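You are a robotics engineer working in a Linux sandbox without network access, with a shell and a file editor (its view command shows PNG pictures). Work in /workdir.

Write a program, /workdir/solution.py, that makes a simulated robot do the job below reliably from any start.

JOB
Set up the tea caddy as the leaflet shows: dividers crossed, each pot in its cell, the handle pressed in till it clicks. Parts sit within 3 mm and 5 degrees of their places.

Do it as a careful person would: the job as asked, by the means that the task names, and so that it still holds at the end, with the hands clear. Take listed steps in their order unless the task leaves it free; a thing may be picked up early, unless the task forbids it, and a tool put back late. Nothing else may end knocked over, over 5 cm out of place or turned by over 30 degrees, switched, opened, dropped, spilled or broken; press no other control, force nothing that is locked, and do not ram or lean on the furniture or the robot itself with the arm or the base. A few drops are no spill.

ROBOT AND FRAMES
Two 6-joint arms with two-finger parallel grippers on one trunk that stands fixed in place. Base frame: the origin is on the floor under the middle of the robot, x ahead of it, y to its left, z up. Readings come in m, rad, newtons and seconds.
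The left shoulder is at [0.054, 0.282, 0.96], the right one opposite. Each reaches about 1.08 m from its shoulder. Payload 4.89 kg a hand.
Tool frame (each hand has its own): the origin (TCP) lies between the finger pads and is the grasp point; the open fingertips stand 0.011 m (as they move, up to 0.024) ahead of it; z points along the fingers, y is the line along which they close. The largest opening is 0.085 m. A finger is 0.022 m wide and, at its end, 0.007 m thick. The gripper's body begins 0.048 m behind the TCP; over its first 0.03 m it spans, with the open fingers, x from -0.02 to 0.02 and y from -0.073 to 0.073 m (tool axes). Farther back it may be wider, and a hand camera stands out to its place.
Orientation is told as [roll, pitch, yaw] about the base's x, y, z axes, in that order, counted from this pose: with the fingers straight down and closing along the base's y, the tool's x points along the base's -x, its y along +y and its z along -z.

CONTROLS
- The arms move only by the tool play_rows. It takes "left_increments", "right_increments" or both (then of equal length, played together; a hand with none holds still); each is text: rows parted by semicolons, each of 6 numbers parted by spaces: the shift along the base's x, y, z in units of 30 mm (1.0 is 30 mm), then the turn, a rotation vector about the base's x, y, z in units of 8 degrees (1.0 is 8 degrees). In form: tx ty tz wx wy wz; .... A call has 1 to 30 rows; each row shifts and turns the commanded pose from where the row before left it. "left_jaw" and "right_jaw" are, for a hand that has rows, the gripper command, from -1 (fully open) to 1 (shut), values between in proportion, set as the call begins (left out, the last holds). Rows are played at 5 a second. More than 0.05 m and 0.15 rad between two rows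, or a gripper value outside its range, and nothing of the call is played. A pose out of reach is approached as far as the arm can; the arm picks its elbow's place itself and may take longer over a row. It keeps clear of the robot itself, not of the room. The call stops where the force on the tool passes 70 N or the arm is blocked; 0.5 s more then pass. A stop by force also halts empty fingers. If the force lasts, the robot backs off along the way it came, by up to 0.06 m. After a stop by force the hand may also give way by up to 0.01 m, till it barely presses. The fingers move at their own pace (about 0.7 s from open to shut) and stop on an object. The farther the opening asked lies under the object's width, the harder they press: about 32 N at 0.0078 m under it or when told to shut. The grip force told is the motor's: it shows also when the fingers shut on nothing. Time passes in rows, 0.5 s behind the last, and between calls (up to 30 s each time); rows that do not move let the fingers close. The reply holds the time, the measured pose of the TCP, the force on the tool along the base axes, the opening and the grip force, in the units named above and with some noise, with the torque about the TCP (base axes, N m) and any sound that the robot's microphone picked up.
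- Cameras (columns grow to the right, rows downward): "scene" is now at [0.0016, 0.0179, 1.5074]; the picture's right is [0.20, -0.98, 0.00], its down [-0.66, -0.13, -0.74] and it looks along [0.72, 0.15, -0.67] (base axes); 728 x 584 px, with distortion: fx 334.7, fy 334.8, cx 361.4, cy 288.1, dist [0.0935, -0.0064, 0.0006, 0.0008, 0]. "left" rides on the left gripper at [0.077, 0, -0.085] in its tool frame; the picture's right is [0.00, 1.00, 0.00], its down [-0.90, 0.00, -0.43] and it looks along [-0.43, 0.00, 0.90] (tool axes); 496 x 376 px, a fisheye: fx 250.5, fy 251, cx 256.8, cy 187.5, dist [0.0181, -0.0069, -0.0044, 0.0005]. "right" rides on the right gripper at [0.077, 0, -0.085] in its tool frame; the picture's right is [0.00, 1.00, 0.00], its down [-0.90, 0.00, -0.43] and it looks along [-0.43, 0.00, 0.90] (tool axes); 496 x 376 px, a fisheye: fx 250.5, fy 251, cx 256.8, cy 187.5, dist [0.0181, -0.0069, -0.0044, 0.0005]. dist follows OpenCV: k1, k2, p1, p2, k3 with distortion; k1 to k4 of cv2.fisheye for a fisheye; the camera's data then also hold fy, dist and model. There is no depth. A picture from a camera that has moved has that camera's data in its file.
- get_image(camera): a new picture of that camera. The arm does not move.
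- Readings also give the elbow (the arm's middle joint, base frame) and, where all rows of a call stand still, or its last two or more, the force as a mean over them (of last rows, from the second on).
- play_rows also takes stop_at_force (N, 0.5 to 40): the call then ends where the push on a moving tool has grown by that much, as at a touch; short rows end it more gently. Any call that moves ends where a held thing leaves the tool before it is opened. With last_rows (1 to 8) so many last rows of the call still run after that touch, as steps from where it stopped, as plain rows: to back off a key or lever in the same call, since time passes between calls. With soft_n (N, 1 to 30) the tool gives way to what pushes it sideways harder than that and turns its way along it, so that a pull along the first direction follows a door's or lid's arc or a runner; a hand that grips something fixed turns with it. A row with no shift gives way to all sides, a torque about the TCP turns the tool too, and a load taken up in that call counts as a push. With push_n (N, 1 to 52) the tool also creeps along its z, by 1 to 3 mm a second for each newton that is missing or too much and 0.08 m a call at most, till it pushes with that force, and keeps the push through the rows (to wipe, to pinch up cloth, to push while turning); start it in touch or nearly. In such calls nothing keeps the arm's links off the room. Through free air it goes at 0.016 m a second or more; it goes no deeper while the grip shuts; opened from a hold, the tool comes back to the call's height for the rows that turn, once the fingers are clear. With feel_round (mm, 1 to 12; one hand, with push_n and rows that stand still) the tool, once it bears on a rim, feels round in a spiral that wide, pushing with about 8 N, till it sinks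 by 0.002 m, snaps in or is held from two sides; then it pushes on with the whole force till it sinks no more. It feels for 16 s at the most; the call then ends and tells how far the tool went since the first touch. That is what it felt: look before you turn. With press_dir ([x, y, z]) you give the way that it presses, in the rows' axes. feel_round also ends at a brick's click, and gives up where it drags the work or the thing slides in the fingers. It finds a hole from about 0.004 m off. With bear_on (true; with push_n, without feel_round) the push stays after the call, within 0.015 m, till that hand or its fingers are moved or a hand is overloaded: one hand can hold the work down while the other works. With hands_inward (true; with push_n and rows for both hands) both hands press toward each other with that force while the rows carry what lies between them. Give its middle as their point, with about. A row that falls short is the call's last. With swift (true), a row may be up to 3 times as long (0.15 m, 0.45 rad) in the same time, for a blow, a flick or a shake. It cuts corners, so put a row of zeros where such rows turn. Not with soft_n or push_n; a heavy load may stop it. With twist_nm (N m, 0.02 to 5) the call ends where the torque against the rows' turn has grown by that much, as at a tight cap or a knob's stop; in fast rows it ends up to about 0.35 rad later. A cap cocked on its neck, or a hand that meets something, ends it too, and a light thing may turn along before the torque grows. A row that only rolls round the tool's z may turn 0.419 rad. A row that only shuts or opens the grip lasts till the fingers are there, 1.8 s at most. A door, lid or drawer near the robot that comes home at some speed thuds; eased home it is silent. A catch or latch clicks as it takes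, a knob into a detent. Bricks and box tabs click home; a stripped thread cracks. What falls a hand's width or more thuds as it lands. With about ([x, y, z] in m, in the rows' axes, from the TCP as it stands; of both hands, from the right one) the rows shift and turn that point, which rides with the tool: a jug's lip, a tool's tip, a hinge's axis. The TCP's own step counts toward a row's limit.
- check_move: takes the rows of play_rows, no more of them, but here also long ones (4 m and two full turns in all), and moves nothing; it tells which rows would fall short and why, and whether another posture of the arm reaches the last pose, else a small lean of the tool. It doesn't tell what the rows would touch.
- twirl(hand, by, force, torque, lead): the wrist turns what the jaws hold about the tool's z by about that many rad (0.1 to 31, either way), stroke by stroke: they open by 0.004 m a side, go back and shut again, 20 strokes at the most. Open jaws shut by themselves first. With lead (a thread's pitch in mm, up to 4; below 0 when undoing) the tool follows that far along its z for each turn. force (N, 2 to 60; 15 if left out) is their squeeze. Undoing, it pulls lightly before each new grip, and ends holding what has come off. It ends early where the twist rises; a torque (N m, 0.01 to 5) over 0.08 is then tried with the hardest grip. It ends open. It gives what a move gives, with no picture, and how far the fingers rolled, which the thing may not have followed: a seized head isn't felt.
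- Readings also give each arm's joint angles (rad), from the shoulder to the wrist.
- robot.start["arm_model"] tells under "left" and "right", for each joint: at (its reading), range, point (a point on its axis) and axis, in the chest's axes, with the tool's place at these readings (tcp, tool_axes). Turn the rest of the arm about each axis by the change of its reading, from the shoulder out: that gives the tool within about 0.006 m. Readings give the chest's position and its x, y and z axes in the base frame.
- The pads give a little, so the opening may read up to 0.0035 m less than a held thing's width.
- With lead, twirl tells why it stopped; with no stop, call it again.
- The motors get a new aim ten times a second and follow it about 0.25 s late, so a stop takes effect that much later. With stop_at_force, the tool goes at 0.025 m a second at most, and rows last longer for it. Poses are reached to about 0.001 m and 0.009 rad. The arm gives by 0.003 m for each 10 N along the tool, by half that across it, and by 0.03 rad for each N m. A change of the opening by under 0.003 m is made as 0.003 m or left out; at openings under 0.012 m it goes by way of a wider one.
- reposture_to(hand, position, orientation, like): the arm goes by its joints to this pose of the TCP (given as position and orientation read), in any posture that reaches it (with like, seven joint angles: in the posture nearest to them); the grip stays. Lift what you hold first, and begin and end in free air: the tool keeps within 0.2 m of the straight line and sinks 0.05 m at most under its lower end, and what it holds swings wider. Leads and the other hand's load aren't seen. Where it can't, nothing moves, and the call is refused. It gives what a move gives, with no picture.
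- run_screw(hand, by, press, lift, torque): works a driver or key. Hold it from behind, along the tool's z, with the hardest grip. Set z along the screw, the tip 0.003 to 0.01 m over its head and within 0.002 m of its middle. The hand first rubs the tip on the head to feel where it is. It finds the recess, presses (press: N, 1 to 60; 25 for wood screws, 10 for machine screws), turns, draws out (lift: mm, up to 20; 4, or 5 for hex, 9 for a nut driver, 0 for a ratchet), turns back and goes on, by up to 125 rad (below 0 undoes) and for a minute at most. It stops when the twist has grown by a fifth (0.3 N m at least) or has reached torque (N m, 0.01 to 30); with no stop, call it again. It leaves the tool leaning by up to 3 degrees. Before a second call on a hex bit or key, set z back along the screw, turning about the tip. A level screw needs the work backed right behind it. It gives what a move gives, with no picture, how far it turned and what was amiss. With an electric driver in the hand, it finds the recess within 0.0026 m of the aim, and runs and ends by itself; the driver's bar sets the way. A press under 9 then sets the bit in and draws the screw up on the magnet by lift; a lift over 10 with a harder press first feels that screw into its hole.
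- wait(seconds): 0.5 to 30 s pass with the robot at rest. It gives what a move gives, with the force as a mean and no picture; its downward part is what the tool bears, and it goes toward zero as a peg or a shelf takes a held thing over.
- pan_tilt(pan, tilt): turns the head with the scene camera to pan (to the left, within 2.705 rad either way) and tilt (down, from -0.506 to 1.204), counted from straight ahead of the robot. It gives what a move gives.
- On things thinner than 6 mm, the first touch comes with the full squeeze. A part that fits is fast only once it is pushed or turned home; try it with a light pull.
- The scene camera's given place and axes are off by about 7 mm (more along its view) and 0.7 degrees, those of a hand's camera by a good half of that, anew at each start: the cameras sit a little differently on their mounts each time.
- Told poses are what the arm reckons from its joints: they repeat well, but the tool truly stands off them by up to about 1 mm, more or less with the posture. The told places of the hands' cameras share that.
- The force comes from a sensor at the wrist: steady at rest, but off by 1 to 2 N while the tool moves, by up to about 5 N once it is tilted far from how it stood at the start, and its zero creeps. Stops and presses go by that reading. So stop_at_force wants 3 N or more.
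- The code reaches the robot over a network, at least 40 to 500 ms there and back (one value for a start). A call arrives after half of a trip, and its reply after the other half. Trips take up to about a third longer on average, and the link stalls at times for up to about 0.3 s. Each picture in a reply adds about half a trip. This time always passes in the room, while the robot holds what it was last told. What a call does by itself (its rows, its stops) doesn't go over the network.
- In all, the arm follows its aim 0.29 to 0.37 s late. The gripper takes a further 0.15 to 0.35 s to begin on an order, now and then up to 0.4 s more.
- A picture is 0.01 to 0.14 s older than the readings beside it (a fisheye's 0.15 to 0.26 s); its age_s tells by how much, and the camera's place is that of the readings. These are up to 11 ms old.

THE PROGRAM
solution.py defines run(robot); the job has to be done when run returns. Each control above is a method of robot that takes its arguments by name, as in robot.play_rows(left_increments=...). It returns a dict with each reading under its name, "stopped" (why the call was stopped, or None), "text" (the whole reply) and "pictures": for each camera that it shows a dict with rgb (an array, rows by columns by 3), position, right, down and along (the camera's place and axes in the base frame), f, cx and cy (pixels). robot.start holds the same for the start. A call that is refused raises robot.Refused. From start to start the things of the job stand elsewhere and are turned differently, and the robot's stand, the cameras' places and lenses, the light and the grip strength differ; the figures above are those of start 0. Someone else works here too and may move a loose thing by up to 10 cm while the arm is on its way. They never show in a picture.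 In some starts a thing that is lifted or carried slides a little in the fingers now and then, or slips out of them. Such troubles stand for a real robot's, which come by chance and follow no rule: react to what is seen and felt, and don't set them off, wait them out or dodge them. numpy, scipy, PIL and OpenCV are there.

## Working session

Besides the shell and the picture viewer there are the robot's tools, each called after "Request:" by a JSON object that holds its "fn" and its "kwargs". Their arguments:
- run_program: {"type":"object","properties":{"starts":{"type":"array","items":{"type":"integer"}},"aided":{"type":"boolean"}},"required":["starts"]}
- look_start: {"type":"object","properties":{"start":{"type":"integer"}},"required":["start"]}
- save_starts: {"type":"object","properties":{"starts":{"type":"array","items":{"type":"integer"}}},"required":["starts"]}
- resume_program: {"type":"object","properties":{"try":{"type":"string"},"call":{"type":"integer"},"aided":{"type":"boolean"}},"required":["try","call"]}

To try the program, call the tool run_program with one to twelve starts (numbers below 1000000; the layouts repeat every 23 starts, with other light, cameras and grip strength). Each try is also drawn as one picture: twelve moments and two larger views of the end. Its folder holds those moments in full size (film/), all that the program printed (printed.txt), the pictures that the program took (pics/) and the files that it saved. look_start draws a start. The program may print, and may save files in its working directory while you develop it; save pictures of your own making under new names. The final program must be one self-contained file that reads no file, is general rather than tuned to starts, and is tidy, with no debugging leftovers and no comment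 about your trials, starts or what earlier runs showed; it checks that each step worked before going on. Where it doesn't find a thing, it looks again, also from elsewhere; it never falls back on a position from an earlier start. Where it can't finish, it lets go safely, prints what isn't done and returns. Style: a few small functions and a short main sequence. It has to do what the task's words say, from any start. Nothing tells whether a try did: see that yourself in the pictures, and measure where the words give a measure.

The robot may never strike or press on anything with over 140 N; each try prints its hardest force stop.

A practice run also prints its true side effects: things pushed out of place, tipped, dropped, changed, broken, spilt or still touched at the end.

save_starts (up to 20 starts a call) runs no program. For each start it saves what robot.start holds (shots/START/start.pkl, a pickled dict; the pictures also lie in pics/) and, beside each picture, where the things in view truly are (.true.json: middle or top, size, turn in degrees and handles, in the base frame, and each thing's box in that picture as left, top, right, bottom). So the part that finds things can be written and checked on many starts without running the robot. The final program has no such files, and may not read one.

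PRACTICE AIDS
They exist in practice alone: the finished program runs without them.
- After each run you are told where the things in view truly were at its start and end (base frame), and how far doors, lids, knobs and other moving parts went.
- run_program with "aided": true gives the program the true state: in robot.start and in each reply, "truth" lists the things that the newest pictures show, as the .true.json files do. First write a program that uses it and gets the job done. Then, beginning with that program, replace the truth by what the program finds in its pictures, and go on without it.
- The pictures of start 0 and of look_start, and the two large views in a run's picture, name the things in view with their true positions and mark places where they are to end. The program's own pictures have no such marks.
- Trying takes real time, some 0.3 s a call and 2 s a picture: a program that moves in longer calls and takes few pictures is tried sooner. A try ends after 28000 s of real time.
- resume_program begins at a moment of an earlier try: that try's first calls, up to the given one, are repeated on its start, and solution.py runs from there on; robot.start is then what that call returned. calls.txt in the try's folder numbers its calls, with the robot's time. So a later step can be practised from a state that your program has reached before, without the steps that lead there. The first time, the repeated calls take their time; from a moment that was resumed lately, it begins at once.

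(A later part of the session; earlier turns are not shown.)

```bash
cd /workdir && sed -n 1230,1680p solution.py
```

```text
    """Copies of a pose that put a part on roomy spots of the table, in between the places where the things stood."""
    spots = np.array([*scene.caddy.middle[:2], 0]) + grid(0.4, 0.02)
    middle = apply(pose, part.shape.middle) * [1, 1, 0]
    footprint = apply(pose, part.shape.points[::len(part.shape.points) // 24]) * [1, 1, 0] - middle
    spots = spots[scene.beyond(spots[:, None] + footprint).max(1) < 0]
    ground = (spots[:, None] + footprint + (TABLE_HEIGHT + 0.008) * UP).reshape(-1, 3)
    room = np.min([other.distance(ground) for other in scene.others(part)], axis=0).reshape(-1, len(footprint)).min(1)
    costs = norm((spots - MEETING_POINT)[:, :2], axis=1) / 5 - np.minimum(room, 0.055)
    spots = distinct([spots[i] for i in np.argsort(costs) if room[i] > 0.01], np.array, 0.05)
    return [frame(*spot - middle) @ pose for spot in spots[:6]]


def stopovers(scene, part):
    """Targets where a part can wait: free slots of the rack, and free spots of the table if it stands by itself."""
    slots = {POT: [], HANDLE: [HANDLE_ASIDE, part.slot]}.get(part.shape, [part.slot, scene.parts[1].slot])
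    slots += [part.slot @ rocked(-3 * DEG)] if part.shape is LONG else []
    taken, targets = [rider.local[1, 3] for rider in scene.riders(scene.rack) if rider is not part], []
    for slot in slots:
        with part.supposed(scene.rack.pose @ slot):
            gap = min(part.gap(other) for other in scene.unheld if other not in (part, scene.rack))
        if gap > 5 * MM and all(abs(slot[1, 3] - y) > 0.02 for y in taken):
            targets.append(Target(scene.rack, slot))
    for yaw in {POT: [0], HANDLE: [0, 45, 90, 135]}.get(part.shape, []):
        targets += [Target(None, pose) for pose in free_spots(scene, part, frame(z=TABLE_HEIGHT, yaw=yaw * DEG))]
    return targets


def meeting(scene, shape, grips):
    """The pose in which both hands can hold a shape by their grips (a dict by arm), or None."""
    left, right = (grips[arm].tool for arm in scene.arms)
    if not -0.2 < left[:3, 2] @ right[:3, 2] < 0.4 or norm((left - right)[:3, 3]) < 0.035:
        return None
    up, across = -unit(left[:3, 2] + right[:3, 2]), unit(right[:3, 2] - left[:3, 2])
    pose = np.eye(4)
    pose[:3, :3] = np.cross(across, up), across, up
    pose[:3, 3] = MEETING_POINT - apply(pose, (left + right)[:3, 3] / 2)
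    body = np.vstack([shape.points[::5], apply(left, hand_points(0.04)), apply(right, hand_points(0.04))])
    pose = raised(pose, headroom(skyline(scene.unheld), body, pose))
    for arm, back in itertools.product(scene.arms, (0.1, 0.0, 0.03)):
        mine, other = grips[arm], grips[scene.partner(arm)]
        hand = hand_at(mine.tool @ frame(z=-back), mine.opening + RELEASE)
        if arm.strain(pose @ hand.pose) == np.inf:
            return None
        if back < 0.1 and hand.distance(hand_at(other.tool, other.opening).points).min() < 8 * MM:
            return None
    return pose


def passes(scene, part, arm, grip, finals):
    """The steps that take a part from this grip to one of `finals` by way of the other hand, or None."""
    other = scene.partner(arm)
    for final in finals[other]:
        if meeting(scene, part.shape, {arm: grip, other: final}) is not None:
            return [(other, final)]
    for helping in pinches(part.shape):
        if helping.cost < 0.4 and meeting(scene, part.shape, {arm: grip, other: helping}) is not None:
            for final in finals[arm]:
                if meeting(scene, part.shape, {arm: final, other: helping}) is not None:
                    return [(other, helping), (arm, final)]
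    return None


def open_pinches(scene, part, margins):
    """The arms and pinches that can get at a fallen part with one of these margins, the best first."""
    pose, heights, options = part.pose, skyline(scene.things), []
    for arm, grip in itertools.product(scene.arms, pinches(part.shape)):
        strain, misses = arm.strain(pose @ grip.tool), doubt(scene, pose @ grip.tool)
        if strain < np.inf and misses < 2:
            cost = grip.cost + strain + misses + (not arm.calibrated)
            options += [(cost - margin / 0.01, arm, grip, margin) for margin in margins]
    for _, arm, grip, margin in sorted(options, key=cost_of):
        over = backed_off(heights, hand_points(grip.opening), pose @ grip.tool)
        if arm.strain(raised(over, 0.02)) < np.inf and has_room(scene.things, pose @ grip.tool, grip.opening, margin):
            yield arm, grip


def plan_rescue(scene, part, targets):
    """Steps that pinch a fallen part and pass it from hand to hand until it is held rightly, or None."""
    finals, heights = {arm: [] for arm in scene.arms}, skyline(scene.others(part))
    for arm, grip in itertools.product(setters(scene, part), sorted(holds(part.shape), key=cost_of)[:5]):
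        if any(best_turn(scene, arm, part, pose_of(target), grip.tool, grip.width + RELEASE, heights)[0] < np.inf
               for target in targets):
            finals[arm] += [grip._replace(tool=frame(yaw=turn) @ grip.tool) for turn in part.shape.turns]
    for arm, grip in open_pinches(scene, part, (AMPLE, 2 * MM)):
        steps = passes(scene, part, arm, grip, finals)
        if steps:
            return [(arm, grip), *steps]
    return None


def plan(scene, part, targets):
    """The steps, each an arm and its grip, that take a part to one of the targets, or None."""
    for target, arm in itertools.product(targets[:1 if part.carrier else None], setters(scene, part)):
        grip = best_grip(scene, arm, part, target)
        if grip:
            return [(arm, grip)]
    return plan_rescue(scene, part, targets)


def hindrance(scene, part, waiting, cramped):
    """Another part that covers a part or keeps the fingers from a cramped one, with a target far from it."""
    def room(target):
        with other.supposed(pose_of(target)):
            return min(0.1, part.gap(other))

    movable = [other for other in scene.parts if other not in (part, *waiting) and other.carrier is not scene.caddy]
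    for other in sorted(movable, key=lambda other: (not other.covers(part), part.gap(other))):
        if other.covers(part) or cramped and part.gap(other) < 0.08:
            for target in sorted(stopovers(scene, other), key=room, reverse=True)[:3]:
                with other.supposed(pose_of(target)):
                    free = other.shape is HANDLE and part.gap(other) > 0.08 or any(open_pinches(scene, part, [AMPLE]))
                if other.covers(part) or free and plan(scene, other, [target]):
                    return other, target
    return None


def slides(scene, part):
    """The level ways in which a part can slide freely, the best first: a pose with y along it, and a length."""
    options, inner, others = [], apply(part.pose, part.shape.inner) + MM * UP, scene.others(part)
    least = [min(0, other.distance(inner).min() - MM) for other in others]
    lengthwise = np.arctan2(*part.pose[1::-1, 2 if part.shape is POT else 0])
    for angle in np.arange(24) * 15 * DEG:
        way = frame(*part.middle, yaw=lengthwise + angle)
        from_the_edge = way[:2, 1] @ unit(part.middle[:2]) > 0.5
        limit = max(0.02, scene.beyond(part.middle)) + 0.05 * from_the_edge
        for length in np.arange(1, 51) * 4 * MM:
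            shift = length * way[:3, 1]
            beyond = scene.beyond(part.middle + shift)
            if beyond > limit or any(other.distance(inner + shift).min() < gap for other, gap in zip(others, least)):
                break
            if round(length / MM) % 20 == 0:
                cost = length + 2 * max(0, beyond + 0.025) + 0.25 * abs(np.cos(angle)) + doubt(scene, way)
                options.append((cost, way, length))
    return sorted(options, key=cost_of)


def helpful_slides(scene, part):
    """First the slides that end where the part can be pinched, then those that gain most room."""
    def room(point):
        return min(0.05, *(other.distance(point[None])[0] for other in scene.others(part)))

    rest = []
    for cost, way, length in slides(scene, part):
        gain = room(part.middle + length * way[:3, 1]) - room(part.middle)
        with part.supposed(frame(*length * way[:3, 1]) @ part.pose):
            free = any(open_pinches(scene, part, [AMPLE]))
        if free:
            yield way, length
        elif gain > 2 * MM:
            rest.append((cost - 10 * gain, way, length))
    yield from (option[1:] for option in sorted(rest, key=cost_of))


def stands_behind(arm, part, way):
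    """Poses in which the fingertips stand low behind a part, ready to push it along a way; the best first."""
    options, points = [], apply(inv(way) @ part.pose, part.shape.points)
    points = points[abs(points[:, 0]) < 0.012]
    rear = points[points[:, 1] < points[:, 1].min() + 5 * MM]
    for share, lean, yaw in itertools.product((0.3, 0.5, 0.7), np.arange(-2, 3) * 20 * DEG, np.arange(8) * 45 * DEG):
        height = rear[:, 2].min() + share * np.ptp(rear[:, 2]) + 0.013 * abs(np.sin(lean))
        tool = way @ frame(0, rear[:, 1].min() - 0.022, height, pitch=lean, yaw=yaw) @ DOWN @ frame(z=-fingertip(NARROW))
        options.append((share + abs(np.sin(2 * yaw)) + arm.strain(tool), tool))
    return [tool for cost, tool in sorted(options, key=cost_of) if cost < np.inf]


def plan_push(scene, part):
    """The arm, its start and its shift that push a fallen part out of a tight spot."""
    for way, length in helpful_slides(scene, part):
        shift = (length + 0.011) * way[:3, 1]
        for arm, tool in ((arm, tool) for arm in scene.arms for tool in stands_behind(arm, part, way)):
            poses = [frame(*share * shift) @ tool for share in np.linspace(1, 0, 10)]
            if has_room(scene.things, tool, NARROW, 2 * MM) and all(
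                    arm.strain(raised(pose, 0.09)) < np.inf and has_room(scene.others(part), pose, NARROW, MM) for pose in poses):
                scene.misses.append(way)
                return arm, tool, shift
    raise Stuck(f"no way was found to move the {part.name}")


# ---------------------------------------------------------------- handling the parts

IN_RACK = (4 * MM, 1.5 * MM, 0.05 * MM, 0.01, 0.0002, 0.02)
IN_PLACE = (2 * MM, 2 * MM, 0.3 * MM, 0.002, 0.002, 0.02)
CAUGHT = 16 * MM

# How a part may sit between the pads: as gripped, slid or twisted. For each, how far it may be
# off level (mm), in height (mm) and in turn (rad), and how much more clearly that must show.
SLIDES = {
    SHORT: ((0.01, 0.02, 0.0003, 0.0), (0.06, 2, 0.0003, 0.1), (0.12, 4, 0.05, 0.15)),
    LONG: ((0.01, 0.02, 0.0003, 0.0), (0.06, 2, 0.0003, 0.1), (0.12, 4, 0.05, 0.15)),
    HANDLE: ((0.02, 0.02, 0.0003, 0.0), (2, 2, 0.0003, 0.0), (4, 4, 0.05, 0.06)),
    POT: ((0.02, 0.02, 0.0003, 0.0), (0.06, 2, 0.0003, 0.0), (4, 4, 0.05, 0.09)),
}


def stands_in_rack(scene, part):
    """Fits a part to its place in the rack. False if it isn't clearly seen there, or if it leans."""
    scores = []
    for lean in (-10, 10, 0):
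        part.local = frame(*part.seat[:3, 3], yaw=heading(part.seat)) @ rocked(lean * DEG)
        scores.append(scene.refine(part, IN_RACK, part.pose))
    return scores[-1] > max(SURE, max(scores) - 0.08)


def pick(scene, part, arm, grip):
    """Grips a part after a close look. False if it has moved, so that a new plan is needed."""
    if not arm.calibrated:
        calibrate(scene, arm)
    travel(scene, arm, part.pose @ grip.rock @ grip.tool, opening=grip.opening)
    if not scene.confirm(arm, part.carrier or part):
        return False
    if part.carrier and not stands_in_rack(scene, part):
        raise Mishap(f"the {part.name} is not where it was")
    goal = part.pose @ grip.rock @ grip.tool
    if not has_room(scene.things, goal, grip.opening, 0.0):
        return False
    over = backed_off(skyline(scene.things), hand_points(grip.opening), goal)
    arm.settle(over, 2)
    arm.probe((goal - over)[:3, 3], force=5, step=4 * MM)
    scene.misses.append(goal)
    shut_on(part, arm, grip, goal)
    scene.misses.clear()
    return True


def shut_on(part, arm, grip, goal):
    """Shuts the fingers, which should stand at `goal`, and checks that they hold the part."""
    if norm((arm.pose - goal)[:3, 3]) > 8 * MM:
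        raise Mishap(f"the fingers met something on the way to the {part.name}")
    arm.go(opening=0.0, still=5)
    if abs(arm.opening - grip.width) > 3.5 * MM:
        raise Mishap(f"the {part.name} is not between the fingers")
    short = apply(inv(arm.pose), goal[:3, 3])
    part.carrier, part.local, arm.held_width = arm, frame(short[0], 0, short[2]) @ inv(grip.tool), arm.opening


def check_grip(scene, part):
    """Measures how a part sits in the fingers, and returns the agreement. A slide must show clearly."""
    gripped, results = part.pose, []
    for slide, (level, height, turn, penalty) in itertools.product(np.arange(4) * 4 * MM, SLIDES[part.shape]):
        part.pose = raised(gripped, -slide)
        slack = (level * MM, 0.5 * MM, height * MM, 0.004, turn, 0.006)
        score = scene.refine(part, slack, pad_axes(part.carrier.pose))
        results.append((score - penalty - 0.05 * (slide > 0), part.local))
    score, part.local = max(results, key=cost_of)
    return score


def hand_over(scene, part, given, taker, grip):
    """Passes a part from the hand that holds it by the grip `given` to the other hand."""
    giver = part.carrier
    pose = meeting(scene, part.shape, {giver: given, taker: grip})
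    if pose is None:
        raise Mishap(f"there is no room to pass the {part.name} on")
    travel(scene, giver, pose @ inv(part.local))
    travel(scene, taker, part.pose @ grip.tool @ frame(z=-0.1), opening=grip.opening + RELEASE, alone=False)
    try:
        taker.settle(part.pose @ grip.tool @ frame(z=-0.045), 1)
        scene.look(scene.left)
        check_grip(scene, part)
        goal = part.pose @ grip.tool
        taker.settle(goal @ frame(z=-0.04), 1)
        taker.probe(0.04 * goal[:3, 2], force=5, step=4 * MM)
        shut_on(part, taker, grip, goal)
    finally:
        free = scene.partner(part.carrier)
        free.go(opening=(grip if free is taker else given).opening + RELEASE, still=4)
        free.go(free.aim @ frame(z=-0.1), step=0.015)


def push(scene, part):
    """Pushes a fallen part gently out of a tight spot with the fingertips."""
    arm, start, shift = plan_push(scene, part)
    travel(scene, arm, start, opening=NARROW)
    arm.sink(start[2, 3], step=4 * MM)
    arm.probe(shift, force=6, step=4 * MM)
    part.pose = frame(*shift) @ part.pose
    arm.go(frame(*-0.01 * unit(shift)) @ raised(arm.aim, 0.005))


def within_reach(scene, part, targets):
    """The first target that suits the way the part is held, turned as is easiest for the arm."""
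    arm, heights = part.carrier, skyline(scene.others(part))
    for target in (target for target in targets if arm.calibrated or not target.carrier):
        turn = best_turn(scene, arm, part, pose_of(target), inv(part.local), arm.held_width + RELEASE, heights)[1]
        if turn is not None:
            return target._replace(place=target.place @ turn)
    lay_down(scene, part)
    raise Mishap(f"no place for the {part.name} was in reach")


def take_aim(scene, part, target):
    """Holds the part just over a target, corrected by close looks. False if the target has moved."""
    arm = part.carrier
    travel(scene, arm, pose_of(target) @ inv(part.local))
    for tries in (1, 4) if target.depth and part.shape is not POT else (2,):
        if not target.carrier:
            scene.look(arm)
        elif not scene.confirm(arm, target.carrier):
            return False
        if arm.calibrated and check_grip(scene, part) < 0.3 and part.shape is not POT:
            lay_down(scene, part)
            raise Mishap(f"the {part.name} sat askew in the fingers")
        arm.settle(raised(pose_of(target), target.depth + 0.018) @ inv(part.local), tries)
    return True


def lower(part, target):
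    """Lowers the held part, feeling round where it catches. True if it came down to the target."""
    arm = part.carrier
    height = (pose_of(target) @ inv(part.local))[2, 3]
    arm.sink(height - 6 * MM)
    for radius in (2, 3):
        if target.depth and arm.holds_on and arm.pose[2, 3] > height + CAUGHT:
            arm.go(push_n=6, feel_round=radius, press_dir=[0, 0, -1])
    if not arm.holds_on:
        raise Mishap(f"the {part.name} slipped out")
    if target.depth and 2.5 * MM < arm.pose[2, 3] - height < CAUGHT:
        arm.sink(height - 6 * MM, force=10)
    return arm.pose[2, 3] < height + CAUGHT


def press(arm):
    """Pushes down, harder each time, until a click is heard. False if there is none."""
    for force in (25, 32, 40):
        arm.sink(arm.pose[2, 3] - 0.03, force=force, step=3 * MM)
        if arm.reply.get("heard"):
            return True
    return False


def let_go(scene, arm):
    """Opens the fingers a little and lifts the hand clear."""
    arm.go(opening=arm.opening + RELEASE, still=4)
    travel(scene, arm, arm.aim, alone=False)


def lay_down(scene, part):
    """Lays a part on a free spot of the table, just as it is held."""
    arm = part.carrier
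    goals = [pose @ inv(part.local) for pose in free_spots(scene, part, arm.aim @ part.local)]
    travel(scene, arm, next((goal for goal in goals if arm.strain(goal) < np.inf), arm.aim))
    arm.sink(TABLE_HEIGHT, step=4 * MM)
    part.ride(None)
    let_go(scene, arm)


def put(scene, part, targets):
    """Sets the held part down at the first target in reach. True if it is seen or heard to sit there."""
    arm = part.carrier
    for attempt in range(3):
        target = within_reach(scene, part, targets)
        in_line = not attempt and part.misfit(raised(pose_of(target), (part.pose - pose_of(target))[2, 3])) < 2 * MM
        if (in_line or take_aim(scene, part, target)) and lower(part, target):
            break
    else:
        raise Mishap(f"the {part.name} did not go in")
    clicked = part.shape is HANDLE and target.carrier is scene.caddy and press(arm)
    seated = (part.pose - pose_of(target))[2, 3] < 3 * MM
    part.carrier, part.seat, part.local = target.carrier, target.place, target.place
    let_go(scene, arm)
    if arm.calibrated and target.carrier:
        scene.confirm(arm, target.carrier)
        seated &= scene.refine(part, IN_PLACE, part.pose) > LIKELY and part.misfit(pose_of(target)) < TOLERANCE
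    return seated or clicked


def advance(scene, part, target, waiting):
    """Takes a part to its target; a fallen one first to a stopover. False if it needs a new look then."""
    fallen, stops = tilt(part.pose) > 15 * DEG, stopovers(scene, part)
    targets = stops + [target] if fallen else [target] + stops
    steps = plan(scene, part, targets)
    aside = hindrance(scene, part, waiting, not steps)
    if aside:
        bring(scene, *aside, (part, *waiting))
        return False
    if not steps:
        push(scene, part)
        return False
    if not pick(scene, part, *steps[0]):
        return True
    for (_, given), step in itertools.pairwise(steps):
        hand_over(scene, part, given, *step)
    return put(scene, part, targets) and not fallen


def recover(scene, part, target):
    """Sets the part down if it is still held, or else frees the hands and finds it. True if its pose is known."""
    if part.carrier in scene.arms and part.carrier.holds_on:
        return put(scene, part, stopovers(scene, part) + [target])
    part.ride(None)
    for arm in scene.arms:
        let_go(scene, arm)
    scene.find_lost(part, [pose_of(target)] + [scene.rack.pose @ slot for slot in [part.slot] if slot is not None])
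    if part.misfit(pose_of(target)) < TOLERANCE and not (target.depth and part.shape is HANDLE):
        part.ride(target.carrier)
        part.seat = target.place
    return True


def bring(scene, part, target, waiting=()):
    """Takes a part to a target, while other parts may wait for that. After a mishap it goes on from there."""
    known = True
    for _ in range(24):
        if known and part.carrier is target.carrier and np.allclose(part.seat[:, 3], target.place[:, 3]):
            return
        try:
            known = advance(scene, part, target, waiting) if known else recover(scene, part, target)
        except Mishap as mishap:
            print(f"Trying again: {mishap}.")
            known = False
    raise Stuck(f"the {part.name} could not be put in its place")


def assemble(scene):
    """Puts the parts into the caddy in the leaflet's order."""
    handle = scene.parts[-1]
    for part in scene.parts:
        if part.shape is LONG and part.carrier is scene.rack and part.gap(handle) < 0.045:
            # The handle stands too close behind the long divider for the hand.
            bring(scene, handle, Target(scene.rack, HANDLE_ASIDE))
        bring(scene, part, Target(scene.caddy, part.home, HANDLING[part.shape].depth))


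def withdraw(scene):
    """Lays down whatever is still held and takes both hands away."""
    for arm in scene.arms:
        for part in scene.riders(arm):
            lay_down(scene, part)
    for arm in scene.arms:
        travel(scene, arm, arm.rest)


def run(robot):
    scene = Scene(robot)
    try:
        survey(scene)
        assemble(scene)
    except (Stuck, Mishap, robot.Refused) as reason:
        undone = ", ".join(part.name for part in scene.parts if part.carrier is not scene.caddy)
        print(f"Stopped, as {reason}. Not in place: {undone}.")
    with contextlib.suppress(Mishap, robot.Refused):
        withdraw(scene)
```

```bash
cd /workdir && cp solution.py /workdir/dev/final_035.py && grep -n -i -E "dbg|note\(|debug|trial|start [0-9]" solution.py; python -m pyflakes solution.py 2>&1 | head; awk 'length>125' solution.py | wc -l
```

```text
python3.13: No module named pyflakes
4
```

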